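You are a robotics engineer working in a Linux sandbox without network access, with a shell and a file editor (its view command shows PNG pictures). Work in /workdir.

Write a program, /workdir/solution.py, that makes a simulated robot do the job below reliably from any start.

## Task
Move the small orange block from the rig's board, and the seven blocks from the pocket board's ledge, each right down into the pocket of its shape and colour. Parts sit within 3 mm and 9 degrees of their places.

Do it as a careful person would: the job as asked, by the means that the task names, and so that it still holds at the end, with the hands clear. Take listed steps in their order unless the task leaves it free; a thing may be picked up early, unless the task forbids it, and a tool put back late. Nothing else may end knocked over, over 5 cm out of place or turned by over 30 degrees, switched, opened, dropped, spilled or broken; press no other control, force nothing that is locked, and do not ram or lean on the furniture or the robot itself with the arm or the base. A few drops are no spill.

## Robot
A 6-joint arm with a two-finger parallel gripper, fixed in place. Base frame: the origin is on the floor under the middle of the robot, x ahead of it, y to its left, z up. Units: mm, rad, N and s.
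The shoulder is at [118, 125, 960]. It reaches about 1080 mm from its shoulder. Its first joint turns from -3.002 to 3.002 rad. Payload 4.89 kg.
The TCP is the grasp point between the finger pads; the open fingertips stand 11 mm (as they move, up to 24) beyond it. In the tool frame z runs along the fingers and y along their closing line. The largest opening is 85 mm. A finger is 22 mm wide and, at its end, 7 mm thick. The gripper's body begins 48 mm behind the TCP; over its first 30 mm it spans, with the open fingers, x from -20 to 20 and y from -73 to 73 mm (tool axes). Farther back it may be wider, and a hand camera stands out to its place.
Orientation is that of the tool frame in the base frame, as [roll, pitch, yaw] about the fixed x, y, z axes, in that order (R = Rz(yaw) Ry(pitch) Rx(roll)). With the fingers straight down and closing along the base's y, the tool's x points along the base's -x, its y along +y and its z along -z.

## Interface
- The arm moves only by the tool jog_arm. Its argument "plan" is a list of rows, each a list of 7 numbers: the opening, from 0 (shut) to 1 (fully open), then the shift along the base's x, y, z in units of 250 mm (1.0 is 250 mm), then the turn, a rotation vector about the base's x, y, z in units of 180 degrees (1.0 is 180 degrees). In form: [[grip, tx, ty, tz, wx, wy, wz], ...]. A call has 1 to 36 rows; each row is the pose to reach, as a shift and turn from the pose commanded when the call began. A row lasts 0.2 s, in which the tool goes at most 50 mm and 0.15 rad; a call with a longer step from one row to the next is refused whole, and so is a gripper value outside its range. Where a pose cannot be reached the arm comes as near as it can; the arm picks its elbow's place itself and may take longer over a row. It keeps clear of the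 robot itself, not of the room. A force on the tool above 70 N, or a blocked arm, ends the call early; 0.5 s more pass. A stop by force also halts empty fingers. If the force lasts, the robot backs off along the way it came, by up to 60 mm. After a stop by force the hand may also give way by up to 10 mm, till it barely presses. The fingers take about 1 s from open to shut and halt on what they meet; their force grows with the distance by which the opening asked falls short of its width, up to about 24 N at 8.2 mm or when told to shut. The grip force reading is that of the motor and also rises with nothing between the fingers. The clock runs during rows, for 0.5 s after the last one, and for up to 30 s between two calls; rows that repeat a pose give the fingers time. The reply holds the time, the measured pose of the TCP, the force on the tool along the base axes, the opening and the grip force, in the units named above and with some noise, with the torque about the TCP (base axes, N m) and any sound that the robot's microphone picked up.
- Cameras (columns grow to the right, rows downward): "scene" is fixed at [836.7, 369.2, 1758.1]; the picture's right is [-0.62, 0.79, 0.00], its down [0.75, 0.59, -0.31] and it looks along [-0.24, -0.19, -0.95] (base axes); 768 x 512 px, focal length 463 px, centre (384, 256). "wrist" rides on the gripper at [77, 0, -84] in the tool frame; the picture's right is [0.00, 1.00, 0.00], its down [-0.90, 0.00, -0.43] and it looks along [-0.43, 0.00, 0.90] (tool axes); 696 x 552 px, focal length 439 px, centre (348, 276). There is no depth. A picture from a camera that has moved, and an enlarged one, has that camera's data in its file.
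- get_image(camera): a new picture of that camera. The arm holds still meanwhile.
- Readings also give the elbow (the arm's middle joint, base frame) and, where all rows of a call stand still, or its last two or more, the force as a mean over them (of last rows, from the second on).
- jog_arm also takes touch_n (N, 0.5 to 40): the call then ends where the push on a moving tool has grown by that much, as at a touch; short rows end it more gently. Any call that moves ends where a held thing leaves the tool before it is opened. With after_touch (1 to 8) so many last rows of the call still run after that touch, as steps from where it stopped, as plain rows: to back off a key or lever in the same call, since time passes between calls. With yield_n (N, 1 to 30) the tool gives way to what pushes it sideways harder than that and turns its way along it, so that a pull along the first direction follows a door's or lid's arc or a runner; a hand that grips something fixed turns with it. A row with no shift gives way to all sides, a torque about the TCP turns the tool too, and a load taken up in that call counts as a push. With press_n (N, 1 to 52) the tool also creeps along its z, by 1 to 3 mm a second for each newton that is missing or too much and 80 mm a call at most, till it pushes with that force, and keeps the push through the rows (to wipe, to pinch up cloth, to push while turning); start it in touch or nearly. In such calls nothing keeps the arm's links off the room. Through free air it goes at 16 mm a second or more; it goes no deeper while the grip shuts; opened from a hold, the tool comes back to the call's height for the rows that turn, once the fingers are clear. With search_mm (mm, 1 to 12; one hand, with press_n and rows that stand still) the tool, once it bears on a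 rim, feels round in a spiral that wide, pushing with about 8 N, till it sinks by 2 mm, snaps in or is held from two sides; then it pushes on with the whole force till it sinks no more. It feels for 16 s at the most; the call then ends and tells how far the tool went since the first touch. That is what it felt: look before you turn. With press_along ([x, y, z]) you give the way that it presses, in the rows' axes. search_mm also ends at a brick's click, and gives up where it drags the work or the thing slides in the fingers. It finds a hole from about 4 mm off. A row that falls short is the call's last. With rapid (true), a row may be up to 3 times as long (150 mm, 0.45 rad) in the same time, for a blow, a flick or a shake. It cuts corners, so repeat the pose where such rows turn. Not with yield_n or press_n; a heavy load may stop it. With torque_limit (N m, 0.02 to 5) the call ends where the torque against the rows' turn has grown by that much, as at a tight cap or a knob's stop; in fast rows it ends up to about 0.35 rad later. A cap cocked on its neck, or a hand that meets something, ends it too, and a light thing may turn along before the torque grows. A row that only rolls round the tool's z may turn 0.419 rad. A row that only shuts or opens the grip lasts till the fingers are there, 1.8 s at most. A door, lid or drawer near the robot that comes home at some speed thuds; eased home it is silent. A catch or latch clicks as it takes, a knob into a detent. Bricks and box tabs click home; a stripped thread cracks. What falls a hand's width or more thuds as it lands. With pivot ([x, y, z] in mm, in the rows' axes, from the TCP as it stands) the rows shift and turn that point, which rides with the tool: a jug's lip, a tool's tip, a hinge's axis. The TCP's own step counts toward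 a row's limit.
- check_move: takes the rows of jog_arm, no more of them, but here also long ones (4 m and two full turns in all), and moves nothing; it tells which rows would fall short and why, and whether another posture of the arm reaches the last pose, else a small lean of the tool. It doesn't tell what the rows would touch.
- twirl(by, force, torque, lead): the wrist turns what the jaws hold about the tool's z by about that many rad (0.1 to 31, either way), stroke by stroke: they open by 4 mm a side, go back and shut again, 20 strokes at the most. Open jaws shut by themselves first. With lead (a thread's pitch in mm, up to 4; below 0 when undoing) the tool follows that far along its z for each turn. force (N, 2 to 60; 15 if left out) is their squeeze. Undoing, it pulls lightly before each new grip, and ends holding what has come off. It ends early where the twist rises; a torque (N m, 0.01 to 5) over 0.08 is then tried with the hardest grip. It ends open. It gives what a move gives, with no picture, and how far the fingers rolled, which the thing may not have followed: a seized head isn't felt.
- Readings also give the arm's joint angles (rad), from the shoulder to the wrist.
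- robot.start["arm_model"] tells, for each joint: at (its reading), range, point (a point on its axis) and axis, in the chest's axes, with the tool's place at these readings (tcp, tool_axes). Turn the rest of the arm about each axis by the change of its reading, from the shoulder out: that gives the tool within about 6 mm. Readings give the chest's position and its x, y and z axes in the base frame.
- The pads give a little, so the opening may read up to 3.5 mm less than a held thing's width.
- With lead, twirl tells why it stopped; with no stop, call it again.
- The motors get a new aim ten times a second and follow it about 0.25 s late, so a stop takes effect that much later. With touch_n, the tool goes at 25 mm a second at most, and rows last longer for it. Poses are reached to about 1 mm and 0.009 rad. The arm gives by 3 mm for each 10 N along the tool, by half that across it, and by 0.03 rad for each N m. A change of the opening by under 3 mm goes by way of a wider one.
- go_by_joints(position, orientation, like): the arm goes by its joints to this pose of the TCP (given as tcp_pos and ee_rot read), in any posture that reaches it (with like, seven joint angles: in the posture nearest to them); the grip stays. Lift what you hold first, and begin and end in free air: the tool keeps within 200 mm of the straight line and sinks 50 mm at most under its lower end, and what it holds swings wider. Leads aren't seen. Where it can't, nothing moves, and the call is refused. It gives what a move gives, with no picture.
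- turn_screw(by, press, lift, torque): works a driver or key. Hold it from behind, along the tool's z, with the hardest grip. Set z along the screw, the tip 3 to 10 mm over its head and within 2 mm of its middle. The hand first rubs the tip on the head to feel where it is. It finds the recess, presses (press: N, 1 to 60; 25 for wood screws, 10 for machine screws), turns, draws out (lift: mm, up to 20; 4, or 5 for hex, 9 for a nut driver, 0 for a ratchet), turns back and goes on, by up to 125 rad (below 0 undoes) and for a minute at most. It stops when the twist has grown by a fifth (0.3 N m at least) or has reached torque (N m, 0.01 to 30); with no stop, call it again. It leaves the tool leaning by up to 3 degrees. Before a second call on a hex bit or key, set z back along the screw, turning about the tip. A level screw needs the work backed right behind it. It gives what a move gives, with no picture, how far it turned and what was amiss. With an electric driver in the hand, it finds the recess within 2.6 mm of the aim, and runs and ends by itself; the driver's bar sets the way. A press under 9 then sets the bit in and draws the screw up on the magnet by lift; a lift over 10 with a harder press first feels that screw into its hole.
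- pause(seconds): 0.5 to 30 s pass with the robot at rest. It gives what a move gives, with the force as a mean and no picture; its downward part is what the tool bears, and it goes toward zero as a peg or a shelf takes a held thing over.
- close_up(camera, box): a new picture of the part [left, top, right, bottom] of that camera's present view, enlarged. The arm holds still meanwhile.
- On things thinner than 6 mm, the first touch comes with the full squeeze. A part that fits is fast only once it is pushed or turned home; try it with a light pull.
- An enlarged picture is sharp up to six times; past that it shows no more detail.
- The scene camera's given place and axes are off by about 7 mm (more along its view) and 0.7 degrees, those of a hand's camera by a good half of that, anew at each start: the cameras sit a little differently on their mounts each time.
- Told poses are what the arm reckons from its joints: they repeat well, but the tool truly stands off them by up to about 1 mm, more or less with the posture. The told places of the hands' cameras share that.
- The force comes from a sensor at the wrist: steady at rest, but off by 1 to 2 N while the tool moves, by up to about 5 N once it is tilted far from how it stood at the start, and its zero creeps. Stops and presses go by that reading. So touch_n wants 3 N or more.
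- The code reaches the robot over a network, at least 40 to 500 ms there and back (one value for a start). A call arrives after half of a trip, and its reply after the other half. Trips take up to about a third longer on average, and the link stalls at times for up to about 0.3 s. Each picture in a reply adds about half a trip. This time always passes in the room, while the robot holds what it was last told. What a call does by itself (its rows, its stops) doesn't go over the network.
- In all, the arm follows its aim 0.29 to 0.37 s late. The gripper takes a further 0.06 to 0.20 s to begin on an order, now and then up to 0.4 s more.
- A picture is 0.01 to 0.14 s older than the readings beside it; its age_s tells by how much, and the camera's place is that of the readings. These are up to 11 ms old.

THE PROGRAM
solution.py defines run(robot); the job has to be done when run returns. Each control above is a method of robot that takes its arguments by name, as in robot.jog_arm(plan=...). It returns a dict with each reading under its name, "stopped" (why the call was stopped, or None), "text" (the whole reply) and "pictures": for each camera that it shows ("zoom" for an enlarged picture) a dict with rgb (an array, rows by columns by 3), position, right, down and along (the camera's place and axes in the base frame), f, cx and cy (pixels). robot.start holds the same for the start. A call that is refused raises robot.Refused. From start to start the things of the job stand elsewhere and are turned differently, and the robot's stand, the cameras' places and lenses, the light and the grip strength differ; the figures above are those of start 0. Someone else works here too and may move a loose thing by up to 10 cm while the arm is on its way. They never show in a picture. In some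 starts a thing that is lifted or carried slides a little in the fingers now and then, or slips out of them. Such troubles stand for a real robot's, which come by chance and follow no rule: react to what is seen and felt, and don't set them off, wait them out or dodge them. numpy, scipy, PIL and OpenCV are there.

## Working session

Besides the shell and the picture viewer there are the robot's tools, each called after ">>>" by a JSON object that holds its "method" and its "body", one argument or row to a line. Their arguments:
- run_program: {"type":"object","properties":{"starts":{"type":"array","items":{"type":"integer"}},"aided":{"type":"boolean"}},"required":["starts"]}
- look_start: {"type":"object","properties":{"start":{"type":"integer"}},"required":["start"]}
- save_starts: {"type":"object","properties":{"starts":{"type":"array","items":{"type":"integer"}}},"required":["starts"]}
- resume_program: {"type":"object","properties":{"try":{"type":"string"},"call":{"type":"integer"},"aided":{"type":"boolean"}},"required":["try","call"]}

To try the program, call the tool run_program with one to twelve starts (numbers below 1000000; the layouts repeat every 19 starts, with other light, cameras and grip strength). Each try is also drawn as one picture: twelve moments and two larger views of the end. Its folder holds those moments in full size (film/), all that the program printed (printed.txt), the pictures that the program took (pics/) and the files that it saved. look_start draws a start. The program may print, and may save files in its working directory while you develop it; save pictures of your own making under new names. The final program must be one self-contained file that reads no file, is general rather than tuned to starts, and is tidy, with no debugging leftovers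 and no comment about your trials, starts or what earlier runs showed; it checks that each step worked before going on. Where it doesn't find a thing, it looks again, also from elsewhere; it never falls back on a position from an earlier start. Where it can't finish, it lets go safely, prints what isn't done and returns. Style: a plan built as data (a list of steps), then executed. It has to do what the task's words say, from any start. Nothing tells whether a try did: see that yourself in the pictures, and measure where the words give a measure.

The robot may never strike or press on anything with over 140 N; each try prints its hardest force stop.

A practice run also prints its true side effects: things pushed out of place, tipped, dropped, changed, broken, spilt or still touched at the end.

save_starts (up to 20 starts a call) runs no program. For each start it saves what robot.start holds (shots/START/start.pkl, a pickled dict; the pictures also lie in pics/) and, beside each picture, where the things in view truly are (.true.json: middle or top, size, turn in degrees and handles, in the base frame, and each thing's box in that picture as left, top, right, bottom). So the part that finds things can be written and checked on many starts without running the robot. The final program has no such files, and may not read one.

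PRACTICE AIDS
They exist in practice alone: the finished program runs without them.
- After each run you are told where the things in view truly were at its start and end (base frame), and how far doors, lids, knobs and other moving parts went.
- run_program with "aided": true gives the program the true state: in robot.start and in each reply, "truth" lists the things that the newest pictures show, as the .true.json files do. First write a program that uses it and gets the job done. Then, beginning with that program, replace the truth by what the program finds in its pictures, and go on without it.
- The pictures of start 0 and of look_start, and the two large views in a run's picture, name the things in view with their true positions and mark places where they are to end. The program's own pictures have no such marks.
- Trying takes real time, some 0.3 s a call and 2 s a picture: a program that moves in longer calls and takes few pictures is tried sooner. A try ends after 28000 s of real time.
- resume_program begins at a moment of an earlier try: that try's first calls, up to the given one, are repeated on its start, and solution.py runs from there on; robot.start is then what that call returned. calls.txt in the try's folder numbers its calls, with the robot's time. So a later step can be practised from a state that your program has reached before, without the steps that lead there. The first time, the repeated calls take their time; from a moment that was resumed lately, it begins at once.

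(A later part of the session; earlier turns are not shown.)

>>> {"method": "run_program", "body": {
  "starts": [777523,319968,925558,448340,861649,923204,813806,661886,38009,581685]
}}

```text
start 777523: the program ran to its end; ended at 517 s after 309 calls; force stops 0; side effects: none; picture: runs/018_start777523/film.png
truly, at the start (base frame, mm): small orange block middle [790.0, 595.0, 833.0], turned -130.0 degrees; green six-sided block middle [462.0, 483.0, 773.0], turned -115.0 degrees; blue round block middle [590.0, 477.0, 773.0], turned -106.0 degrees; red oblong block middle [551.0, 381.0, 773.0], turned 46.0 degrees; yellow diamond block middle [600.0, 362.0, 773.0], turned -9.0 degrees; purple five-sided block middle [682.0, 383.0, 770.0], turned 108.0 degrees; white tapered block middle [746.0, 378.0, 779.0], turned 40.0 degrees; pink half-round block middle [746.0, 310.0, 770.0], turned 136.0 degrees; undersize washer middle [418.0, 740.0, 765.0], turned -45.0 degrees; black hex nut middle [391.0, 769.0, 767.0], turned -25.0 degrees; green pass tray middle [622.0, 643.0, 774.0], turned -45.0 degrees; large washer middle [445.0, 771.0, 765.0], turned -45.0 degrees; blue goods tray middle [403.0, 785.0, 771.0], turned -45.0 degrees
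truly, at the end (base frame, mm): small orange block middle [779.0, 494.0, 777.0], turned -135.0 degrees; green six-sided block middle [782.0, 417.0, 777.0], turned -150.0 degrees; blue round block middle [859.0, 415.0, 777.0], turned -116.0 degrees; red oblong block middle [703.0, 497.0, 777.0], turned 10.0 degrees; yellow diamond block middle [818.0, 455.0, 777.0], turned -75.0 degrees; purple five-sided block middle [821.0, 378.0, 777.0], turned 45.0 degrees; white tapered block middle [739.0, 533.0, 777.0], turned 135.0 degrees; pink half-round block middle [742.0, 457.0, 777.0], turned -104.0 degrees; red reject tray middle [676.0, 588.0, 774.0], turned -45.0 degrees; flat digital scale tare button middle [961.0, 261.0, 779.0], slid to -0.0 (shut 0.0, open 2.0); green pass tray middle [622.0, 643.0, 774.0], turned -45.0 degrees; flat digital scale middle [983.0, 361.0, 769.0], turned -45.0 degrees
truly, parts that move: flat digital scale tare button slides from 0 (shut) to 2 (open) mm: -0 at the start, -0 to -0 on the way, -0 at the end
Done: find the pocket board.
Done: measure the pocket board.
Done: look over the table.
Done: find the rig.
Done: find the white block.
Done: seat the orange block.
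Done: seat the green block.
Done: seat the blue block.
Done: seat the red block.
Done: seat the yellow block.
Could not seat the purple block: it is awkward to grip, so it waits till the others are out of the way.
Done: seat the white block.
Could not seat the pink block: it is awkward to grip, so it waits till the others are out of the way.
Done: seat the purple block.
Done: seat the pink block.
Done: check the pockets.
Done: take the hand away.
All the blocks are in their pockets.

start 319968: the program ran to its end; ended at 383 s after 275 calls; force stops 0; side effects: none; picture: runs/018_start319968/film.png
truly, at the start (base frame, mm): small orange block middle [773.0, 559.0, 833.0], turned 104.0 degrees; green six-sided block middle [470.0, 335.0, 773.0], turned 131.0 degrees; blue round block middle [531.0, 446.0, 779.0], turned -50.0 degrees; red oblong block middle [485.0, 402.0, 773.0], turned -74.0 degrees; yellow diamond block middle [558.0, 267.0, 773.0], turned -159.0 degrees; purple five-sided block middle [646.0, 349.0, 779.0], turned 95.0 degrees; white tapered block middle [685.0, 238.0, 771.0], turned 127.0 degrees; pink half-round block middle [746.0, 146.0, 773.0], turned -16.0 degrees; undersize washer middle [347.0, 670.0, 765.0], turned -45.0 degrees; black hex nut middle [320.0, 698.0, 767.0], turned -25.0 degrees; blue goods tray middle [332.0, 714.0, 771.0], turned -45.0 degrees; large washer middle [374.0, 700.0, 765.0], turned -45.0 degrees; thin hex bolt middle [288.0, 725.0, 768.0], turned 33.0 degrees; green pass tray middle [551.0, 572.0, 774.0], turned -45.0 degrees; long hex bolt middle [318.0, 757.0, 769.0], turned 55.0 degrees; red reject tray middle [605.0, 518.0, 774.0], turned -45.0 degrees
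truly, at the end (base frame, mm): small orange block middle [709.0, 424.0, 777.0], turned 136.0 degrees; green six-sided block middle [711.0, 346.0, 777.0], turned 150.0 degrees; blue round block middle [788.0, 344.0, 777.0], turned -66.0 degrees; red oblong block middle [632.0, 426.0, 777.0], turned 10.0 degrees; yellow diamond block middle [749.0, 384.0, 777.0], turned -75.0 degrees; purple five-sided block middle [750.0, 308.0, 777.0], turned 45.0 degrees; white tapered block middle [669.0, 463.0, 777.0], turned 135.0 degrees; pink half-round block middle [672.0, 386.0, 777.0], turned -106.0 degrees; red reject tray middle [605.0, 518.0, 774.0], turned -45.0 degrees; flat digital scale tare button middle [890.0, 191.0, 779.0], slid to -0.0 (shut 0.0, open 2.0); green pass tray middle [551.0, 572.0, 774.0], turned -45.0 degrees; flat digital scale middle [912.0, 290.0, 769.0], turned -45.0 degrees
truly, parts that move: flat digital scale tare button slides from 0 (shut) to 2 (open) mm: -0 at the start, -0 to -0 on the way, -0 at the end
Done: find the pocket board.
Done: measure the pocket board.
Done: look over the table.
Done: find the rig.
Done: find the white block.
Done: seat the orange block.
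Done: seat the green block.
Done: seat the blue block.
Done: seat the red block.
Done: seat the yellow block.
Done: seat the purple block.
Could not seat the white block: it is awkward to grip, so it waits till the others are out of the way.
Done: seat the pink block.
Done: seat the white block.
Done: check the pockets.
Done: take the hand away.
All the blocks are in their pockets.

start 925558: the program ran to its end; ended at 400 s after 276 calls; force stops 0; side effects: none; picture: runs/018_start925558/film.png
truly, at the start (base frame, mm): small orange block middle [682.0, 660.0, 833.0], turned -97.0 degrees; green six-sided block middle [357.0, 406.0, 773.0], turned -141.0 degrees; blue round block middle [389.0, 526.0, 773.0], turned -45.0 degrees; red oblong block middle [379.0, 451.0, 773.0], turned -123.0 degrees; yellow diamond block middle [516.0, 488.0, 779.0], turned -60.0 degrees; purple five-sided block middle [466.0, 394.0, 773.0], turned 6.0 degrees; white tapered block middle [501.0, 354.0, 773.0], turned 118.0 degrees; pink half-round block middle [583.0, 236.0, 773.0], turned 40.0 degrees; flat digital scale tare button middle [819.0, 261.0, 779.0], slid to -0.0 (shut 0.0, open 2.0); brass hex nut middle [898.0, 163.0, 785.0], turned -43.0 degrees; M8 thread gauge middle [898.0, 163.0, 777.0], turned -43.0 degrees; flat digital scale middle [841.0, 361.0, 769.0], turned -45.0 degrees; M6 thread gauge middle [955.0, 106.0, 777.0], turned -46.0 degrees
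truly, at the end (base frame, mm): small orange block middle [638.0, 494.0, 777.0], turned -135.0 degrees; green six-sided block middle [641.0, 418.0, 777.0], turned -150.0 degrees; blue round block middle [717.0, 414.0, 777.0], turned -61.0 degrees; red oblong block middle [561.0, 497.0, 777.0], turned -169.0 degrees; yellow diamond block middle [678.0, 454.0, 777.0], turned -75.0 degrees; purple five-sided block middle [680.0, 379.0, 777.0], turned 45.0 degrees; white tapered block middle [598.0, 534.0, 777.0], turned 135.0 degrees; pink half-round block middle [601.0, 457.0, 777.0], turned -106.0 degrees; red reject tray middle [534.0, 589.0, 774.0], turned -45.0 degrees; flat digital scale tare button middle [819.0, 261.0, 779.0], slid to -0.0 (shut 0.0, open 2.0); green pass tray middle [480.0, 643.0, 774.0], turned -45.0 degrees; flat digital scale middle [841.0, 361.0, 769.0], turned -45.0 degrees
truly, parts that move: flat digital scale tare button slides from 0 (shut) to 2 (open) mm: -0 at the start, -0 to -0 on the way, -0 at the end
Done: find the pocket board.
Done: measure the pocket board.
Done: look over the table.
Done: find the rig.
Done: find the white block.
Done: seat the orange block.
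Done: seat the green block.
Could not seat the blue block: it is awkward to grip, so it waits till the others are out of the way.
Done: seat the red block.
Done: seat the yellow block.
Done: seat the purple block.
Done: seat the white block.
Done: seat the pink block.
Done: seat the blue block.
Done: check the pockets.
Done: take the hand away.
All the blocks are in their pockets.

start 448340: the program ran to its end; ended at 488 s after 273 calls; force stops 0; side effects: none; picture: runs/018_start448340/film.png
truly, at the start (base frame, mm): small orange block middle [681.0, 531.0, 833.0], turned -70.0 degrees; green six-sided block middle [322.0, 467.0, 773.0], turned -24.0 degrees; blue round block middle [436.0, 492.0, 779.0], turned 74.0 degrees; red oblong block middle [484.0, 305.0, 773.0], turned 101.0 degrees; yellow diamond block middle [459.0, 396.0, 773.0], turned -100.0 degrees; purple five-sided block middle [557.0, 357.0, 779.0], turned -48.0 degrees; white tapered block middle [577.0, 281.0, 769.0], turned -153.0 degrees; pink half-round block middle [579.0, 227.0, 773.0], turned 34.0 degrees; flat digital scale tare button middle [820.0, 190.0, 779.0], slid to -0.0 (shut 0.0, open 2.0)
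truly, at the end (base frame, mm): small orange block middle [638.0, 423.0, 777.0], turned -45.0 degrees; green six-sided block middle [640.0, 346.0, 777.0], turned -30.0 degrees; blue round block middle [717.0, 343.0, 777.0], turned 50.0 degrees; red oblong block middle [562.0, 426.0, 777.0], turned -170.0 degrees; yellow diamond block middle [678.0, 383.0, 777.0], turned -75.0 degrees; purple five-sided block middle [680.0, 308.0, 777.0], turned 45.0 degrees; white tapered block middle [598.0, 463.0, 777.0], turned 136.0 degrees; pink half-round block middle [601.0, 386.0, 777.0], turned -106.0 degrees; red reject tray middle [535.0, 518.0, 774.0], turned -45.0 degrees; flat digital scale tare button middle [820.0, 190.0, 779.0], slid to -0.0 (shut 0.0, open 2.0); green pass tray middle [480.0, 572.0, 774.0], turned -45.0 degrees; flat digital scale middle [841.0, 290.0, 769.0], turned -45.0 degrees
truly, parts that move: flat digital scale tare button slides from 0 (shut) to 2 (open) mm: -0 at the start, -0 to -0 on the way, -0 at the end
Done: find the pocket board.
Done: measure the pocket board.
Done: look over the table.
Done: find the rig.
Done: find the white block.
Done: seat the orange block.
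Done: seat the green block.
Done: seat the blue block.
Done: seat the red block.
Done: seat the yellow block.
Done: seat the purple block.
Could not seat the white block: it is awkward to grip, so it waits till the others are out of the way.
Done: seat the pink block.
Done: seat the white block.
Done: check the pockets.
Done: take the hand away.
All the blocks are in their pockets.

start 861649: the program ran to its end; ended at 526 s after 266 calls; force stops 0; side effects: none; picture: runs/018_start861649/film.png
truly, at the start (base frame, mm): small orange block middle [772.0, 589.0, 833.0], turned -15.0 degrees; green six-sided block middle [446.0, 485.0, 773.0], turned -100.0 degrees; blue round block middle [576.0, 496.0, 779.0], turned 156.0 degrees; red oblong block middle [508.0, 410.0, 773.0], turned -66.0 degrees; yellow diamond block middle [662.0, 328.0, 770.0], turned -179.0 degrees; purple five-sided block middle [644.0, 260.0, 773.0], turned -16.0 degrees; white tapered block middle [602.0, 308.0, 773.0], turned 54.0 degrees; pink half-round block middle [792.0, 240.0, 773.0], turned 8.0 degrees; undersize washer middle [383.0, 705.0, 765.0], turned -45.0 degrees; black hex nut middle [356.0, 733.0, 767.0], turned -25.0 degrees; thin hex bolt middle [324.0, 760.0, 768.0], turned 33.0 degrees; blue goods tray middle [368.0, 750.0, 771.0], turned -45.0 degrees; large washer middle [410.0, 735.0, 765.0], turned -45.0 degrees
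truly, at the end (base frame, mm): small orange block middle [744.0, 458.0, 777.0], turned -45.0 degrees; green six-sided block middle [747.0, 382.0, 777.0], turned -90.0 degrees; blue round block middle [823.0, 379.0, 777.0], turned 136.0 degrees; red oblong block middle [668.0, 462.0, 777.0], turned 10.0 degrees; yellow diamond block middle [784.0, 419.0, 777.0], turned -75.0 degrees; purple five-sided block middle [786.0, 343.0, 777.0], turned 46.0 degrees; white tapered block middle [705.0, 498.0, 777.0], turned 134.0 degrees; pink half-round block middle [707.0, 422.0, 777.0], turned -106.0 degrees; red reject tray middle [641.0, 553.0, 774.0], turned -45.0 degrees; flat digital scale tare button middle [926.0, 226.0, 779.0], slid to -0.0 (shut 0.0, open 2.0); green pass tray middle [586.0, 607.0, 774.0], turned -45.0 degrees; flat digital scale middle [948.0, 325.0, 769.0], turned -45.0 degrees
truly, parts that move: flat digital scale tare button slides from 0 (shut) to 2 (open) mm: -0 at the start, -0 to -0 on the way, -0 at the end
Done: find the pocket board.
Done: measure the pocket board.
Done: look over the table.
Done: find the rig.
Done: find the white block.
Done: seat the orange block.
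Done: seat the green block.
Done: seat the blue block.
Done: seat the red block.
Could not seat the yellow block: it is awkward to grip, so it waits till the others are out of the way.
Done: seat the purple block.
Done: seat the white block.
Done: seat the pink block.
Done: seat the yellow block.
Done: check the pockets.
Done: take the hand away.
All the blocks are in their pockets.

start 923204: the program ran to its end; ended at 485 s after 248 calls; force stops 0; side effects: none; picture: runs/018_start923204/film.png
truly, at the start (base frame, mm): small orange block middle [664.0, 572.0, 833.0], turned 165.0 degrees; green six-sided block middle [398.0, 349.0, 773.0], turned 105.0 degrees; blue round block middle [475.0, 410.0, 779.0], turned -46.0 degrees; red oblong block middle [462.0, 318.0, 773.0], turned 23.0 degrees; yellow diamond block middle [517.0, 288.0, 773.0], turned 99.0 degrees; purple five-sided block middle [581.0, 240.0, 773.0], turned -128.0 degrees; white tapered block middle [580.0, 173.0, 773.0], turned -100.0 degrees; pink half-round block middle [662.0, 262.0, 779.0], turned 146.0 degrees
truly, at the end (base frame, mm): small orange block middle [674.0, 388.0, 777.0], turned 135.0 degrees; green six-sided block middle [676.0, 311.0, 777.0], turned 149.0 degrees; blue round block middle [753.0, 308.0, 777.0], turned -57.0 degrees; red oblong block middle [596.0, 390.0, 777.0], turned 9.0 degrees; yellow diamond block middle [712.0, 348.0, 777.0], turned 105.0 degrees; purple five-sided block middle [715.0, 272.0, 777.0], turned 45.0 degrees; white tapered block middle [633.0, 427.0, 777.0], turned 135.0 degrees; pink half-round block middle [636.0, 352.0, 777.0], turned -104.0 degrees; red reject tray middle [570.0, 482.0, 774.0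], turned -45.0 degrees; green pass tray middle [515.0, 537.0, 774.0], turned -45.0 degrees; flat digital scale middle [877.0, 255.0, 769.0], turned -45.0 degrees
truly, parts that move: flat digital scale tare button slides from 0 (shut) to 2 (open) mm: -0 at the start, -0 to -0 on the way, -0 at the end
Done: find the pocket board.
Done: measure the pocket board.
Done: look over the table.
Done: find the rig.
Done: find the white block.
Done: seat the orange block.
Done: seat the green block.
Done: seat the blue block.
Done: seat the red block.
Done: seat the yellow block.
Done: seat the purple block.
Done: seat the white block.
Done: seat the pink block.
Done: check the pockets.
Done: take the hand away.
All the blocks are in their pockets.

start 813806: the program ran to its end; ended at 359 s after 246 calls; force stops 0; side effects: none; picture: runs/018_start813806/film.png
truly, at the start (base frame, mm): small orange block middle [742.0, 724.0, 833.0], turned 95.0 degrees; green six-sided block middle [468.0, 630.0, 779.0], turned 16.0 degrees; blue round block middle [508.0, 460.0, 773.0], turned 95.0 degrees; red oblong block middle [452.0, 543.0, 773.0], turned 6.0 degrees; yellow diamond block middle [589.0, 503.0, 779.0], turned 101.0 degrees; purple five-sided block middle [585.0, 401.0, 773.0], turned -78.0 degrees; white tapered block middle [682.0, 418.0, 779.0], turned 71.0 degrees; pink half-round block middle [713.0, 268.0, 773.0], turned -4.0 degrees
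truly, at the end (base frame, mm): small orange block middle [709.0, 564.0, 777.0], turned 45.0 degrees; green six-sided block middle [712.0, 488.0, 777.0], turned -30.0 degrees; blue round block middle [788.0, 486.0, 777.0], turned 94.0 degrees; red oblong block middle [632.0, 567.0, 777.0], turned 9.0 degrees; yellow diamond block middle [748.0, 525.0, 777.0], turned 105.0 degrees; purple five-sided block middle [750.0, 449.0, 777.0], turned 44.0 degrees; white tapered block middle [669.0, 604.0, 777.0], turned 134.0 degrees; pink half-round block middle [672.0, 527.0, 777.0], turned -106.0 degrees; red reject tray middle [605.0, 659.0, 774.0], turned -45.0 degrees; flat digital scale tare button middle [890.0, 332.0, 779.0], slid to -0.0 (shut 0.0, open 2.0); green pass tray middle [551.0, 713.0, 774.0], turned -45.0 degrees; flat digital scale middle [912.0, 431.0, 769.0], turned -45.0 degrees
truly, parts that move: flat digital scale tare button slides from 0 (shut) to 2 (open) mm: -0 at the start, -0 to -0 on the way, -0 at the end
Done: find the pocket board.
Done: measure the pocket board.
Done: look over the table.
Done: find the rig.
Done: find the white block.
Done: seat the orange block.
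Done: seat the green block.
Done: seat the blue block.
Done: seat the red block.
Done: seat the yellow block.
Done: seat the purple block.
Done: seat the white block.
Done: seat the pink block.
Done: check the pockets.
Done: take the hand away.
All the blocks are in their pockets.

start 661886: the program ran to its end; ended at 394 s after 238 calls; force stops 0; side effects: none; picture: runs/018_start661886/film.png
truly, at the start (base frame, mm): small orange block middle [672.0, 578.0, 833.0], turned 51.0 degrees; green six-sided block middle [265.0, 428.0, 773.0], turned -118.0 degrees; blue round block middle [413.0, 503.0, 779.0], turned -57.0 degrees; red oblong block middle [468.0, 397.0, 777.0], turned 5.0 degrees; yellow diamond block middle [411.0, 362.0, 773.0], turned -92.0 degrees; purple five-sided block middle [500.0, 358.0, 773.0], turned 18.0 degrees; white tapered block middle [550.0, 274.0, 773.0], turned -160.0 degrees; pink half-round block middle [615.0, 258.0, 776.0], turned -112.0 degrees; undersize washer middle [241.0, 705.0, 765.0], turned -45.0 degrees; black hex nut middle [214.0, 733.0, 767.0], turned -25.0 degrees
truly, at the end (base frame, mm): small orange block middle [603.0, 458.0, 777.0], turned 45.0 degrees; green six-sided block middle [605.0, 382.0, 777.0], turned -150.0 degrees; blue round block middle [682.0, 379.0, 777.0], turned -75.0 degrees; red oblong block middle [526.0, 461.0, 777.0], turned 10.0 degrees; yellow diamond block middle [642.0, 418.0, 777.0], turned -75.0 degrees; purple five-sided block middle [644.0, 342.0, 777.0], turned 45.0 degrees; white tapered block middle [564.0, 498.0, 777.0], turned 135.0 degrees; pink half-round block middle [566.0, 422.0, 777.0], turned -104.0 degrees; red reject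 tray middle [499.0, 553.0, 774.0], turned -45.0 degrees; flat digital scale tare button middle [784.0, 226.0, 779.0], slid to -0.0 (shut 0.0, open 2.0); green pass tray middle [445.0, 607.0, 774.0], turned -45.0 degrees; flat digital scale middle [806.0, 325.0, 769.0], turned -45.0 degrees
truly, parts that move: flat digital scale tare button slides from 0 (shut) to 2 (open) mm: -0 at the start, -0 to -0 on the way, -0 at the end
Done: find the pocket board.
Done: measure the pocket board.
Done: look over the table.
Done: find the rig.
Done: find the white block.
Done: seat the orange block.
Done: seat the green block.
Done: seat the blue block.
Done: seat the red block.
Done: seat the yellow block.
Done: seat the purple block.
Done: seat the white block.
Done: seat the pink block.
Done: check the pockets.
Done: take the hand away.
All the blocks are in their pockets.

start 38009: the program ran to its end; ended at 406 s after 249 calls; force stops 0; side effects: none; picture: runs/018_start38009/film.png
truly, at the start (base frame, mm): small orange block middle [656.0, 617.0, 833.0], turned -118.0 degrees; green six-sided block middle [371.0, 391.0, 773.0], turned 67.0 degrees; blue round block middle [463.0, 471.0, 777.0], turned 178.0 degrees; red oblong block middle [466.0, 342.0, 773.0], turned 175.0 degrees; yellow diamond block middle [571.0, 291.0, 773.0], turned 87.0 degrees; purple five-sided block middle [579.0, 415.0, 779.0], turned -59.0 degrees; white tapered block middle [652.0, 347.0, 779.0], turned 142.0 degrees; pink half-round block middle [659.0, 233.0, 773.0], turned 24.0 degrees; thin hex bolt middle [253.0, 760.0, 768.0], turned 33.0 degrees; black hex nut middle [285.0, 733.0, 767.0], turned -25.0 degrees; undersize washer middle [312.0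, 705.0, 765.0], turned -45.0 degrees; blue goods tray middle [297.0, 750.0, 771.0], turned -45.0 degrees; long hex bolt middle [282.0, 792.0, 769.0], turned 55.0 degrees; large washer middle [339.0, 736.0, 765.0], turned -45.0 degrees; pen middle [159.0, 866.0, 765.0], turned -49.0 degrees; clear lot key middle [287.0, 880.0, 804.0], slid to -0.0 (shut 0.0, open 4.0)
truly, at the end (base frame, mm): small orange block middle [673.0, 458.0, 777.0], turned -135.0 degrees; green six-sided block middle [676.0, 382.0, 777.0], turned 30.0 degrees; blue round block middle [752.0, 379.0, 777.0], turned 166.0 degrees; red oblong block middle [596.0, 461.0, 777.0], turned -169.0 degrees; yellow diamond block middle [713.0, 419.0, 777.0], turned 105.0 degrees; purple five-sided block middle [715.0, 343.0, 777.0], turned 45.0 degrees; white tapered block middle [634.0, 499.0, 777.0], turned 135.0 degrees; pink half-round block middle [636.0, 422.0, 777.0], turned -106.0 degrees; red reject tray middle [570.0, 553.0, 774.0], turned -45.0 degrees; flat digital scale tare button middle [855.0, 226.0, 779.0], slid to -0.0 (shut 0.0, open 2.0); green pass tray middle [515.0, 608.0, 774.0], turned -45.0 degrees; flat digital scale middle [877.0, 326.0, 769.0], turned -45.0 degrees
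truly, parts that move: clear lot key slides from 0 (shut) to 4 (open) mm: -0 at the start, -0 to -0 on the way, -0 at the end; flat digital scale tare button slides from 0 (shut) to 2 (open) mm: -0 at the start, -0 to -0 on the way, -0 at the end
Done: find the pocket board.
Done: measure the pocket board.
Done: look over the table.
Done: find the rig.
Done: find the white block.
Done: seat the orange block.
Done: seat the green block.
Done: seat the blue block.
Done: seat the red block.
Done: seat the yellow block.
Done: seat the purple block.
Done: seat the white block.
Done: seat the pink block.
Done: check the pockets.
Done: take the hand away.
All the blocks are in their pockets.

start 581685: the program ran to its end; ended at 418 s after 237 calls; force stops 0; side effects: none; picture: runs/018_start581685/film.png
truly, at the start (base frame, mm): small orange block middle [826.0, 498.0, 833.0], turned -122.0 degrees; green six-sided block middle [389.0, 392.0, 773.0], turned 143.0 degrees; blue round block middle [469.0, 423.0, 773.0], turned 96.0 degrees; red oblong block middle [542.0, 365.0, 773.0], turned -147.0 degrees; yellow diamond block middle [530.0, 264.0, 773.0], turned -145.0 degrees; purple five-sided block middle [655.0, 200.0, 773.0], turned 158.0 degrees; white tapered block middle [743.0, 238.0, 779.0], turned 41.0 degrees; pink half-round block middle [561.0, 191.0, 773.0], turned 173.0 degrees
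truly, at the end (base frame, mm): small orange block middle [743.0, 388.0, 777.0], turned -135.0 degrees; green six-sided block middle [747.0, 311.0, 777.0], turned 150.0 degrees; blue round block middle [823.0, 309.0, 777.0], turned 81.0 degrees; red oblong block middle [668.0, 391.0, 777.0], turned -169.0 degrees; yellow diamond block middle [783.0, 347.0, 777.0], turned -75.0 degrees; purple five-sided block middle [786.0, 272.0, 777.0], turned 45.0 degrees; white tapered block middle [705.0, 428.0, 777.0], turned 135.0 degrees; pink half-round block middle [707.0, 352.0, 777.0], turned -104.0 degrees; red reject tray middle [640.0, 483.0, 774.0], turned -45.0 degrees; green pass tray middle [586.0, 537.0, 774.0], turned -45.0 degrees; flat digital scale middle [947.0, 255.0, 769.0], turned -45.0 degrees
truly, parts that move: flat digital scale tare button slides from 0 (shut) to 2 (open) mm: -0 at the start, -0 to -0 on the way, -0 at the end
Done: find the pocket board.
Done: measure the pocket board.
Done: look over the table.
Done: find the rig.
Done: find the white block.
Done: seat the orange block.
Done: seat the green block.
Done: seat the blue block.
Done: seat the red block.
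Done: seat the yellow block.
Done: seat the purple block.
Done: seat the white block.
Done: seat the pink block.
Done: check the pockets.
Done: take the hand away.
All the blocks are in their pockets.
```

View /workdir/runs/018_start777523/film.png

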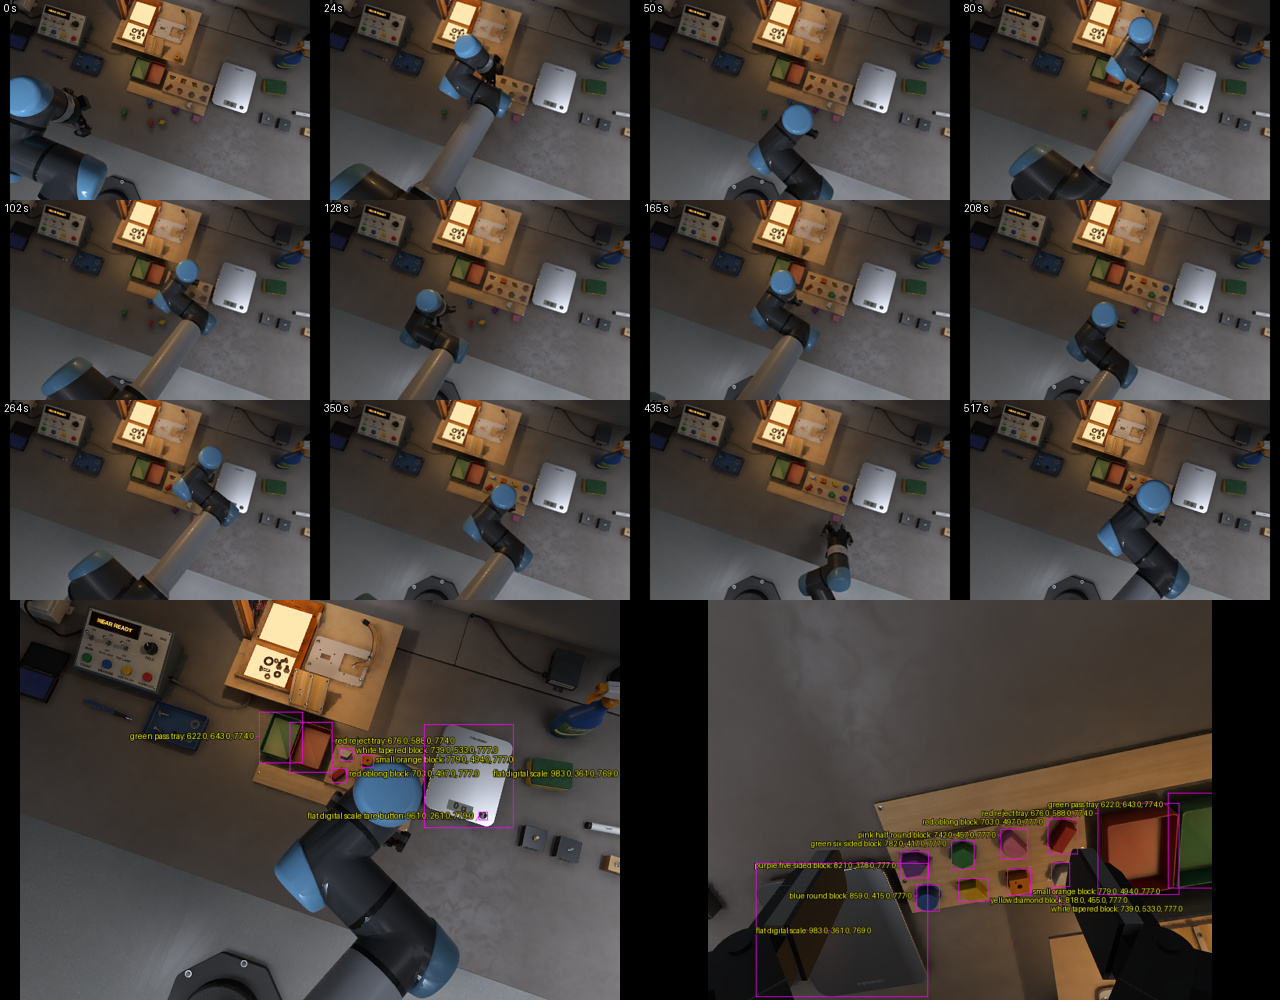

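```bash
cd /workdir; cmp solution.py dev/final_v4.py && echo same; ls runs/018_start777523; head -5 runs/018_start777523/calls.txt; for d in runs/018*; do echo $d $(grep -c search_mm $d/calls.txt) $(grep -ci "thud" $d/calls.txt); done
```

```text
same
calls.txt
film
film.png
pics
printed.txt
solution.py
1 6.6 s jog_arm
2 9.8 s jog_arm
3 10.1 s get_image
4 12.3 s jog_arm
5 12.6 s get_image
runs/018_start319968 0 0
runs/018_start38009 0 0
runs/018_start448340 0 0
runs/018_start581685 0 0
runs/018_start661886 0 0
runs/018_start777523 0 0
runs/018_start813806 0 0
runs/018_start861649 0 0
runs/018_start923204 0 0
runs/018_start925558 0 0
```

>>> {"method": "run_program", "body": {
  "starts": [312000,809992,66466,197207,142868,464845,585972,308935,476022]
}}

```text
start 312000: the program ran to its end; ended at 431 s after 246 calls; force stops 0; side effects: none; picture: runs/019_start312000/film.png
truly, at the start (base frame, mm): small orange block middle [674.0, 525.0, 833.0], turned 15.0 degrees; green six-sided block middle [356.0, 420.0, 773.0], turned 115.0 degrees; blue round block middle [391.0, 374.0, 773.0], turned 54.0 degrees; red oblong block middle [427.0, 409.0, 773.0], turned 178.0 degrees; yellow diamond block middle [430.0, 316.0, 773.0], turned 65.0 degrees; purple five-sided block middle [570.0, 338.0, 779.0], turned -70.0 degrees; white tapered block middle [539.0, 231.0, 773.0], turned 135.0 degrees; pink half-round block middle [495.0, 186.0, 773.0], turned -159.0 degrees; undersize washer middle [276.0, 670.0, 765.0], turned -45.0 degrees; black hex nut middle [250.0, 698.0, 767.0], turned -25.0 degrees; thin hex bolt middle [218.0, 725.0, 768.0], turned 33.0 degrees; blue goods tray middle [262.0, 714.0, 771.0], turned -45.0 degrees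; large washer middle [304.0, 700.0, 765.0], turned -45.0 degrees; long hex bolt middle [247.0, 757.0, 769.0], turned 55.0 degrees; grey console cable middle [369.0, 745.0, 765.0]; green pass tray middle [480.0, 572.0, 774.0], turned -45.0 degrees
truly, at the end (base frame, mm): small orange block middle [638.0, 423.0, 777.0], turned 46.0 degrees; green six-sided block middle [640.0, 346.0, 777.0], turned 90.0 degrees; blue round block middle [717.0, 343.0, 777.0], turned 36.0 degrees; red oblong block middle [561.0, 425.0, 777.0], turned -171.0 degrees; yellow diamond block middle [677.0, 383.0, 777.0], turned 105.0 degrees; purple five-sided block middle [680.0, 307.0, 777.0], turned 44.0 degrees; white tapered block middle [598.0, 462.0, 777.0], turned 136.0 degrees; pink half-round block middle [601.0, 386.0, 777.0], turned -104.0 degrees; red reject tray middle [535.0, 518.0, 774.0], turned -45.0 degrees; flat digital scale tare button middle [820.0, 190.0, 779.0], slid to -0.0 (shut 0.0, open 2.0); green pass tray middle [480.0, 572.0, 774.0], turned -45.0 degrees; flat digital scale middle [841.0, 290.0, 769.0], turned -45.0 degrees
truly, parts that move: flat digital scale tare button slides from 0 (shut) to 2 (open) mm: -0 at the start, -0 to -0 on the way, -0 at the end
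Done: find the pocket board.
Done: measure the pocket board.
Done: look over the table.
Done: find the rig.
Done: find the white block.
Done: seat the orange block.
Done: seat the green block.
Done: seat the blue block.
Done: seat the red block.
Done: seat the yellow block.
Done: seat the purple block.
Done: seat the white block.
Done: seat the pink block.
Done: check the pockets.
Done: take the hand away.
All the blocks are in their pockets.

start 809992: the program ran to its end; ended at 418 s after 244 calls; force stops 0; side effects: none; picture: runs/019_start809992/film.png
truly, at the start (base frame, mm): small orange block middle [729.0, 650.0, 833.0], turned -177.0 degrees; green six-sided block middle [346.0, 570.0, 773.0], turned -22.0 degrees; blue round block middle [391.0, 484.0, 773.0], turned 39.0 degrees; red oblong block middle [530.0, 398.0, 773.0], turned -11.0 degrees; yellow diamond block middle [592.0, 472.0, 779.0], turned 12.0 degrees; purple five-sided block middle [473.0, 384.0, 773.0], turned -128.0 degrees; white tapered block middle [614.0, 417.0, 779.0], turned 95.0 degrees; pink half-round block middle [522.0, 271.0, 773.0], turned -55.0 degrees
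truly, at the end (base frame, mm): small orange block middle [674.0, 529.0, 777.0], turned 135.0 degrees; green six-sided block middle [676.0, 452.0, 777.0], turned -30.0 degrees; blue round block middle [752.0, 450.0, 777.0], turned 14.0 degrees; red oblong block middle [597.0, 532.0, 777.0], turned 10.0 degrees; yellow diamond block middle [713.0, 489.0, 777.0], turned -75.0 degrees; purple five-sided block middle [715.0, 414.0, 777.0], turned 44.0 degrees; white tapered block middle [634.0, 569.0, 777.0], turned 135.0 degrees; pink half-round block middle [636.0, 493.0, 777.0], turned -106.0 degrees; red reject tray middle [570.0, 624.0, 774.0], turned -45.0 degrees; flat digital scale tare button middle [855.0, 296.0, 779.0], slid to -0.0 (shut 0.0, open 2.0); green pass tray middle [515.0, 678.0, 774.0], turned -45.0 degrees; flat digital scale middle [877.0, 396.0, 769.0], turned -45.0 degrees
truly, parts that move: flat digital scale tare button slides from 0 (shut) to 2 (open) mm: -0 at the start, -0 to -0 on the way, -0 at the end
Done: find the pocket board.
Done: measure the pocket board.
Done: look over the table.
Done: find the rig.
Done: find the white block.
Done: seat the orange block.
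Done: seat the green block.
Done: seat the blue block.
Done: seat the red block.
Done: seat the yellow block.
Done: seat the purple block.
Done: seat the white block.
Done: seat the pink block.
Done: check the pockets.
Done: take the hand away.
All the blocks are in their pockets.

start 66466: the program ran to its end; ended at 451 s after 303 calls; force stops 0; side effects: none; picture: runs/019_start66466/film.png
truly, at the start (base frame, mm): small orange block middle [726.0, 462.0, 833.0], turned -51.0 degrees; green six-sided block middle [405.0, 279.0, 773.0], turned -154.0 degrees; blue round block middle [454.0, 369.0, 779.0], turned -60.0 degrees; red oblong block middle [605.0, 248.0, 779.0], turned 45.0 degrees; yellow diamond block middle [562.0, 166.0, 773.0], turned -93.0 degrees; purple five-sided block middle [529.0, 210.0, 773.0], turned -110.0 degrees; white tapered block middle [590.0, 102.0, 773.0], turned -135.0 degrees; pink half-round block middle [531.0, 104.0, 773.0], turned 14.0 degrees; red reject tray middle [570.0, 412.0, 774.0], turned -45.0 degrees; green pass tray middle [515.0, 466.0, 774.0], turned -45.0 degrees; flat digital scale tare button middle [855.0, 84.0, 779.0], slid to -0.0 (shut 0.0, open 2.0)
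truly, at the end (base frame, mm): small orange block middle [673.0, 317.0, 777.0], turned -44.0 degrees; green six-sided block middle [676.0, 240.0, 777.0], turned -150.0 degrees; blue round block middle [752.0, 237.0, 777.0], turned -88.0 degrees; red oblong block middle [597.0, 319.0, 777.0], turned 9.0 degrees; yellow diamond block middle [713.0, 277.0, 777.0], turned -75.0 degrees; purple five-sided block middle [715.0, 202.0, 777.0], turned 45.0 degrees; white tapered block middle [633.0, 356.0, 777.0], turned 137.0 degrees; pink half-round block middle [636.0, 281.0, 777.0], turned -104.0 degrees; red reject tray middle [570.0, 412.0, 774.0], turned -45.0 degrees; flat digital scale tare button middle [855.0, 84.0, 779.0], slid to -0.0 (shut 0.0, open 2.0); green pass tray middle [515.0, 466.0, 774.0], turned -45.0 degrees; flat digital scale middle [877.0, 184.0, 769.0], turned -45.0 degrees
truly, parts that move: flat digital scale tare button slides from 0 (shut) to 2 (open) mm: -0 at the start, -0 to -0 on the way, -0 at the end
Done: find the pocket board.
Done: measure the pocket board.
Done: look over the table.
Done: find the rig.
Done: find the white block.
Done: seat the orange block.
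Done: seat the green block.
Done: seat the blue block.
Done: seat the red block.
Done: seat the yellow block.
Done: seat the purple block.
Done: seat the white block.
Could not seat the pink block: the hand did not get where it was sent.
Could not seat the pink block: the hand did not get where it was sent.
Done: check the pockets.
The pink block: the hand did not get where it was sent.
Could not seat the pink block: the hand did not get where it was sent.
Could not check the pockets: the hand did not get where it was sent.
The pink block: the hand did not get where it was sent.
Done: seat the pink block.
Done: check the pockets.
Done: take the hand away.
All the blocks are in their pockets.

start 197207: the program ran to its end; ended at 366 s after 243 calls; force stops 0; side effects: none; picture: runs/019_start197207/film.png
truly, at the start (base frame, mm): small orange block middle [701.0, 512.0, 833.0], turned -20.0 degrees; green six-sided block middle [399.0, 355.0, 773.0], turned 112.0 degrees; blue round block middle [424.0, 287.0, 773.0], turned -118.0 degrees; red oblong block middle [482.0, 412.0, 779.0], turned 117.0 degrees; yellow diamond block middle [592.0, 289.0, 779.0], turned 58.0 degrees; purple five-sided block middle [645.0, 278.0, 779.0], turned 135.0 degrees; white tapered block middle [587.0, 203.0, 773.0], turned -128.0 degrees; pink half-round block middle [503.0, 190.0, 773.0], turned -18.0 degrees; undersize washer middle [312.0, 634.0, 765.0], turned -45.0 degrees; black hex nut middle [285.0, 663.0, 767.0], turned -25.0 degrees; thin hex bolt middle [253.0, 689.0, 768.0], turned 33.0 degrees; blue goods tray middle [297.0, 679.0, 771.0], turned -45.0 degrees; large washer middle [339.0, 665.0, 765.0], turned -45.0 degrees; long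 hex bolt middle [282.0, 721.0, 769.0], turned 55.0 degrees
truly, at the end (base frame, mm): small orange block middle [674.0, 387.0, 777.0], turned -45.0 degrees; green six-sided block middle [676.0, 310.0, 777.0], turned 90.0 degrees; blue round block middle [752.0, 308.0, 777.0], turned -126.0 degrees; red oblong block middle [596.0, 391.0, 777.0], turned -169.0 degrees; yellow diamond block middle [713.0, 348.0, 777.0], turned 105.0 degrees; purple five-sided block middle [715.0, 272.0, 777.0], turned 45.0 degrees; white tapered block middle [633.0, 428.0, 777.0], turned 136.0 degrees; pink half-round block middle [636.0, 351.0, 777.0], turned -106.0 degrees; red reject tray middle [570.0, 482.0, 774.0], turned -45.0 degrees; flat digital scale tare button middle [855.0, 155.0, 779.0], slid to -0.0 (shut 0.0, open 2.0); green pass tray middle [515.0, 537.0, 774.0], turned -45.0 degrees; flat digital scale middle [877.0, 255.0, 769.0], turned -45.0 degrees
truly, parts that move: flat digital scale tare button slides from 0 (shut) to 2 (open) mm: -0 at the start, -0 to -0 on the way, -0 at the end
Done: find the pocket board.
Done: measure the pocket board.
Done: look over the table.
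Done: find the rig.
Done: find the white block.
Done: seat the orange block.
Done: seat the green block.
Done: seat the blue block.
Done: seat the red block.
Done: seat the yellow block.
Done: seat the purple block.
Done: seat the white block.
Done: seat the pink block.
Done: check the pockets.
Done: take the hand away.
All the blocks are in their pockets.

start 142868: the program ran to its end; ended at 391 s after 252 calls; force stops 0; side effects: none; picture: runs/019_start142868/film.png
truly, at the start (base frame, mm): small orange block middle [684.0, 539.0, 833.0], turned -16.0 degrees; green six-sided block middle [356.0, 363.0, 773.0], turned 16.0 degrees; blue round block middle [469.0, 417.0, 779.0], turned -114.0 degrees; red oblong block middle [462.0, 315.0, 773.0], turned -64.0 degrees; yellow diamond block middle [549.0, 271.0, 773.0], turned -172.0 degrees; purple five-sided block middle [582.0, 345.0, 779.0], turned -57.0 degrees; white tapered block middle [517.0, 207.0, 773.0], turned 23.0 degrees; pink half-round block middle [607.0, 143.0, 773.0], turned 39.0 degrees; undersize washer middle [312.0, 634.0, 765.0], turned -45.0 degrees; black hex nut middle [285.0, 663.0, 767.0], turned -25.0 degrees; large washer middle [339.0, 665.0, 765.0], turned -45.0 degrees; blue goods tray middle [297.0, 679.0, 771.0], turned -45.0 degrees; thin hex bolt middle [253.0, 689.0, 768.0], turned 33.0 degrees
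truly, at the end (base frame, mm): small orange block middle [673.0, 388.0, 777.0], turned -45.0 degrees; green six-sided block middle [676.0, 311.0, 777.0], turned -30.0 degrees; blue round block middle [752.0, 308.0, 777.0], turned -130.0 degrees; red oblong block middle [597.0, 390.0, 777.0], turned 10.0 degrees; yellow diamond block middle [713.0, 348.0, 777.0], turned 106.0 degrees; purple five-sided block middle [714.0, 273.0, 777.0], turned 45.0 degrees; white tapered block middle [634.0, 427.0, 777.0], turned 135.0 degrees; pink half-round block middle [637.0, 351.0, 777.0], turned -106.0 degrees; red reject tray middle [570.0, 482.0, 774.0], turned -45.0 degrees; flat digital scale tare button middle [855.0, 155.0, 779.0], slid to -0.0 (shut 0.0, open 2.0); green pass tray middle [515.0, 537.0, 774.0], turned -45.0 degrees; flat digital scale middle [877.0, 255.0, 769.0], turned -45.0 degrees
truly, parts that move: flat digital scale tare button slides from 0 (shut) to 2 (open) mm: -0 at the start, -0 to -0 on the way, -0 at the end
Done: find the pocket board.
Done: measure the pocket board.
Done: look over the table.
Done: find the rig.
Done: find the white block.
Done: seat the orange block.
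Done: seat the green block.
Done: seat the blue block.
Done: seat the red block.
Done: seat the yellow block.
Done: seat the purple block.
Done: seat the white block.
Done: seat the pink block.
Done: check the pockets.
Done: take the hand away.
All the blocks are in their pockets.

start 464845: the program ran to its end; ended at 334 s after 238 calls; force stops 0; side effects: none; picture: runs/019_start464845/film.png
truly, at the start (base frame, mm): small orange block middle [532.0, 559.0, 833.0], turned -99.0 degrees; green six-sided block middle [263.0, 418.0, 773.0], turned 66.0 degrees; blue round block middle [383.0, 482.0, 779.0], turned -152.0 degrees; red oblong block middle [336.0, 380.0, 773.0], turned -98.0 degrees; yellow diamond block middle [363.0, 344.0, 773.0], turned -134.0 degrees; purple five-sided block middle [390.0, 302.0, 773.0], turned -167.0 degrees; white tapered block middle [325.0, 304.0, 773.0], turned 131.0 degrees; pink half-round block middle [524.0, 192.0, 773.0], turned 19.0 degrees; red reject tray middle [464.0, 518.0, 774.0], turned -45.0 degrees; flat digital scale tare button middle [749.0, 190.0, 779.0], slid to -0.0 (shut 0.0, open 2.0)
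truly, at the end (base frame, mm): small orange block middle [567.0, 423.0, 777.0], turned -134.0 degrees; green six-sided block middle [570.0, 346.0, 777.0], turned 30.0 degrees; blue round block middle [646.0, 344.0, 777.0], turned 179.0 degrees; red oblong block middle [490.0, 426.0, 777.0], turned -171.0 degrees; yellow diamond block middle [607.0, 383.0, 777.0], turned -74.0 degrees; purple five-sided block middle [609.0, 307.0, 777.0], turned 45.0 degrees; white tapered block middle [528.0, 462.0, 777.0], turned 135.0 degrees; pink half-round block middle [531.0, 386.0, 777.0], turned -106.0 degrees; red reject tray middle [464.0, 518.0, 774.0], turned -45.0 degrees; flat digital scale tare button middle [749.0, 190.0, 779.0], slid to -0.0 (shut 0.0, open 2.0); green pass tray middle [409.0, 572.0, 774.0], turned -45.0 degrees; flat digital scale middle [771.0, 290.0, 769.0], turned -45.0 degrees
truly, parts that move: flat digital scale tare button slides from 0 (shut) to 2 (open) mm: -0 at the start, -0 to -0 on the way, -0 at the end
Done: find the pocket board.
Done: measure the pocket board.
Done: look over the table.
Done: find the rig.
Done: find the white block.
Done: seat the orange block.
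Done: seat the green block.
Done: seat the blue block.
Done: seat the red block.
Done: seat the yellow block.
Done: seat the purple block.
Done: seat the white block.
Done: seat the pink block.
Done: check the pockets.
Done: take the hand away.
All the blocks are in their pockets.

start 585972: the program ran to its end; ended at 369 s after 243 calls; force stops 0; side effects: none; picture: runs/019_start585972/film.png
truly, at the start (base frame, mm): small orange block middle [778.0, 495.0, 833.0], turned -65.0 degrees; green six-sided block middle [468.0, 539.0, 773.0], turned 34.0 degrees; blue round block middle [491.0, 289.0, 773.0], turned -151.0 degrees; red oblong block middle [580.0, 404.0, 779.0], turned -168.0 degrees; yellow diamond block middle [507.0, 363.0, 773.0], turned -178.0 degrees; purple five-sided block middle [653.0, 241.0, 773.0], turned 109.0 degrees; white tapered block middle [695.0, 261.0, 779.0], turned 143.0 degrees; pink half-round block middle [637.0, 170.0, 773.0], turned 56.0 degrees; red reject tray middle [641.0, 482.0, 774.0], turned -45.0 degrees; green pass tray middle [586.0, 537.0, 774.0], turned -45.0 degrees
truly, at the end (base frame, mm): small orange block middle [744.0, 387.0, 777.0], turned -45.0 degrees; green six-sided block middle [747.0, 311.0, 777.0], turned 30.0 degrees; blue round block middle [823.0, 308.0, 777.0], turned -154.0 degrees; red oblong block middle [667.0, 390.0, 777.0], turned -171.0 degrees; yellow diamond block middle [784.0, 347.0, 777.0], turned 106.0 degrees; purple five-sided block middle [785.0, 272.0, 777.0], turned 45.0 degrees; white tapered block middle [705.0, 427.0, 777.0], turned 136.0 degrees; pink half-round block middle [707.0, 350.0, 777.0], turned -105.0 degrees; red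 reject tray middle [641.0, 482.0, 774.0], turned -45.0 degrees; flat digital scale tare button middle [926.0, 155.0, 779.0], slid to -0.0 (shut 0.0, open 2.0); green pass tray middle [586.0, 537.0, 774.0], turned -45.0 degrees; flat digital scale middle [948.0, 255.0, 769.0], turned -45.0 degrees
truly, parts that move: flat digital scale tare button slides from 0 (shut) to 2 (open) mm: -0 at the start, -0 to -0 on the way, -0 at the end
Done: find the pocket board.
Done: measure the pocket board.
Done: look over the table.
Done: find the rig.
Done: find the white block.
Done: seat the orange block.
Done: seat the green block.
Done: seat the blue block.
Done: seat the red block.
Done: seat the yellow block.
Done: seat the purple block.
Done: seat the white block.
Done: seat the pink block.
Done: check the pockets.
Done: take the hand away.
All the blocks are in their pockets.

start 308935: the program ran to its end; ended at 381 s after 246 calls; force stops 0; side effects: none; picture: runs/019_start308935/film.png
truly, at the start (base frame, mm): small orange block middle [734.0, 490.0, 833.0], turned 46.0 degrees; green six-sided block middle [364.0, 466.0, 773.0], turned 88.0 degrees; blue round block middle [571.0, 357.0, 779.0], turned -69.0 degrees; red oblong block middle [412.0, 300.0, 773.0], turned -90.0 degrees; yellow diamond block middle [485.0, 338.0, 773.0], turned -53.0 degrees; purple five-sided block middle [536.0, 255.0, 773.0], turned -46.0 degrees; white tapered block middle [613.0, 168.0, 773.0], turned -169.0 degrees; pink half-round block middle [685.0, 121.0, 773.0], turned 36.0 degrees; green pass tray middle [515.0, 537.0, 774.0], turned -45.0 degrees; undersize washer middle [312.0, 634.0, 765.0], turned -45.0 degrees; large washer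 middle [339.0, 665.0, 765.0], turned -45.0 degrees; red reject tray middle [570.0, 482.0, 774.0], turned -45.0 degrees; black hex nut middle [285.0, 663.0, 767.0], turned -25.0 degrees; hex nut middle [552.0, 670.0, 823.0], turned -32.0 degrees; blue goods tray middle [297.0, 679.0, 771.0], turned -45.0 degrees; long hex bolt middle [553.0, 687.0, 825.0], turned 52.0 degrees
truly, at the end (base frame, mm): small orange block middle [673.0, 388.0, 777.0], turned 45.0 degrees; green six-sided block middle [676.0, 311.0, 777.0], turned 90.0 degrees; blue round block middle [752.0, 308.0, 777.0], turned -78.0 degrees; red oblong block middle [596.0, 390.0, 777.0], turned -170.0 degrees; yellow diamond block middle [712.0, 348.0, 777.0], turned -75.0 degrees; purple five-sided block middle [715.0, 273.0, 777.0], turned 46.0 degrees; white tapered block middle [633.0, 428.0, 777.0], turned 136.0 degrees; pink half-round block middle [636.0, 351.0, 777.0], turned -106.0 degrees; red reject tray middle [570.0, 482.0, 774.0], turned -45.0 degrees; green pass tray middle [515.0, 537.0, 774.0], turned -45.0 degrees; flat digital scale middle [877.0, 255.0, 769.0], turned -45.0 degrees
truly, parts that move: flat digital scale tare button slides from 0 (shut) to 2 (open) mm: -0 at the start, -0 to -0 on the way, -0 at the end
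Done: find the pocket board.
Done: measure the pocket board.
Done: look over the table.
Done: find the rig.
Done: find the white block.
Done: seat the orange block.
Done: seat the green block.
Done: seat the blue block.
Done: seat the red block.
Done: seat the yellow block.
Done: seat the purple block.
Done: seat the white block.
Done: seat the pink block.
Done: check the pockets.
Done: take the hand away.
All the blocks are in their pockets.

start 476022: the program ran to its end; ended at 377 s after 244 calls; force stops 0; side effects: none; picture: runs/019_start476022/film.png
truly, at the start (base frame, mm): small orange block middle [607.0, 692.0, 833.0], turned -65.0 degrees; green six-sided block middle [317.0, 448.0, 773.0], turned 72.0 degrees; blue round block middle [405.0, 568.0, 779.0], turned -54.0 degrees; red oblong block middle [344.0, 500.0, 773.0], turned -54.0 degrees; yellow diamond block middle [416.0, 460.0, 773.0], turned -28.0 degrees; purple five-sided block middle [471.0, 396.0, 773.0], turned -45.0 degrees; white tapered block middle [508.0, 329.0, 773.0], turned -155.0 degrees; pink half-round block middle [704.0, 279.0, 773.0], turned -117.0 degrees; undersize washer middle [241.0, 776.0, 765.0], turned -45.0 degrees; green pass tray middle [445.0, 678.0, 774.0], turned -45.0 degrees; red reject tray middle [499.0, 624.0, 774.0], turned -45.0 degrees; black hex nut middle [214.0, 804.0, 767.0], turned -25.0 degrees; large washer middle [269.0, 806.0, 765.0], turned -45.0 degrees; blue goods tray middle [226.0, 820.0, 771.0], turned -45.0 degrees; grey console cable middle [335.0, 852.0, 765.0]; hex nut middle [475.0, 817.0, 823.0], turned -32.0 degrees
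truly, at the end (base frame, mm): small orange block middle [602.0, 529.0, 777.0], turned -45.0 degrees; green six-sided block middle [605.0, 453.0, 777.0], turned 30.0 degrees; blue round block middle [682.0, 450.0, 777.0], turned -70.0 degrees; red oblong block middle [526.0, 531.0, 777.0], turned 10.0 degrees; yellow diamond block middle [642.0, 490.0, 777.0], turned -76.0 degrees; purple five-sided block middle [644.0, 414.0, 777.0], turned 44.0 degrees; white tapered block middle [563.0, 569.0, 777.0], turned 135.0 degrees; pink half-round block middle [565.0, 492.0, 777.0], turned -104.0 degrees; red reject tray middle [499.0, 624.0, 774.0], turned -45.0 degrees; flat digital scale tare button middle [784.0, 296.0, 779.0], slid to -0.0 (shut 0.0, open 2.0); green pass tray middle [445.0, 678.0, 774.0], turned -45.0 degrees; flat digital scale middle [806.0, 396.0, 769.0], turned -45.0 degrees
truly, parts that move: flat digital scale tare button slides from 0 (shut) to 2 (open) mm: -0 at the start, -0 to -0 on the way, -0 at the end
Done: find the pocket board.
Done: measure the pocket board.
Done: look over the table.
Done: find the rig.
Done: find the white block.
Done: seat the orange block.
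Done: seat the green block.
Done: seat the blue block.
Done: seat the red block.
Done: seat the yellow block.
Done: seat the purple block.
Done: seat the white block.
Done: seat the pink block.
Done: check the pockets.
Done: take the hand away.
All the blocks are in their pockets.
```

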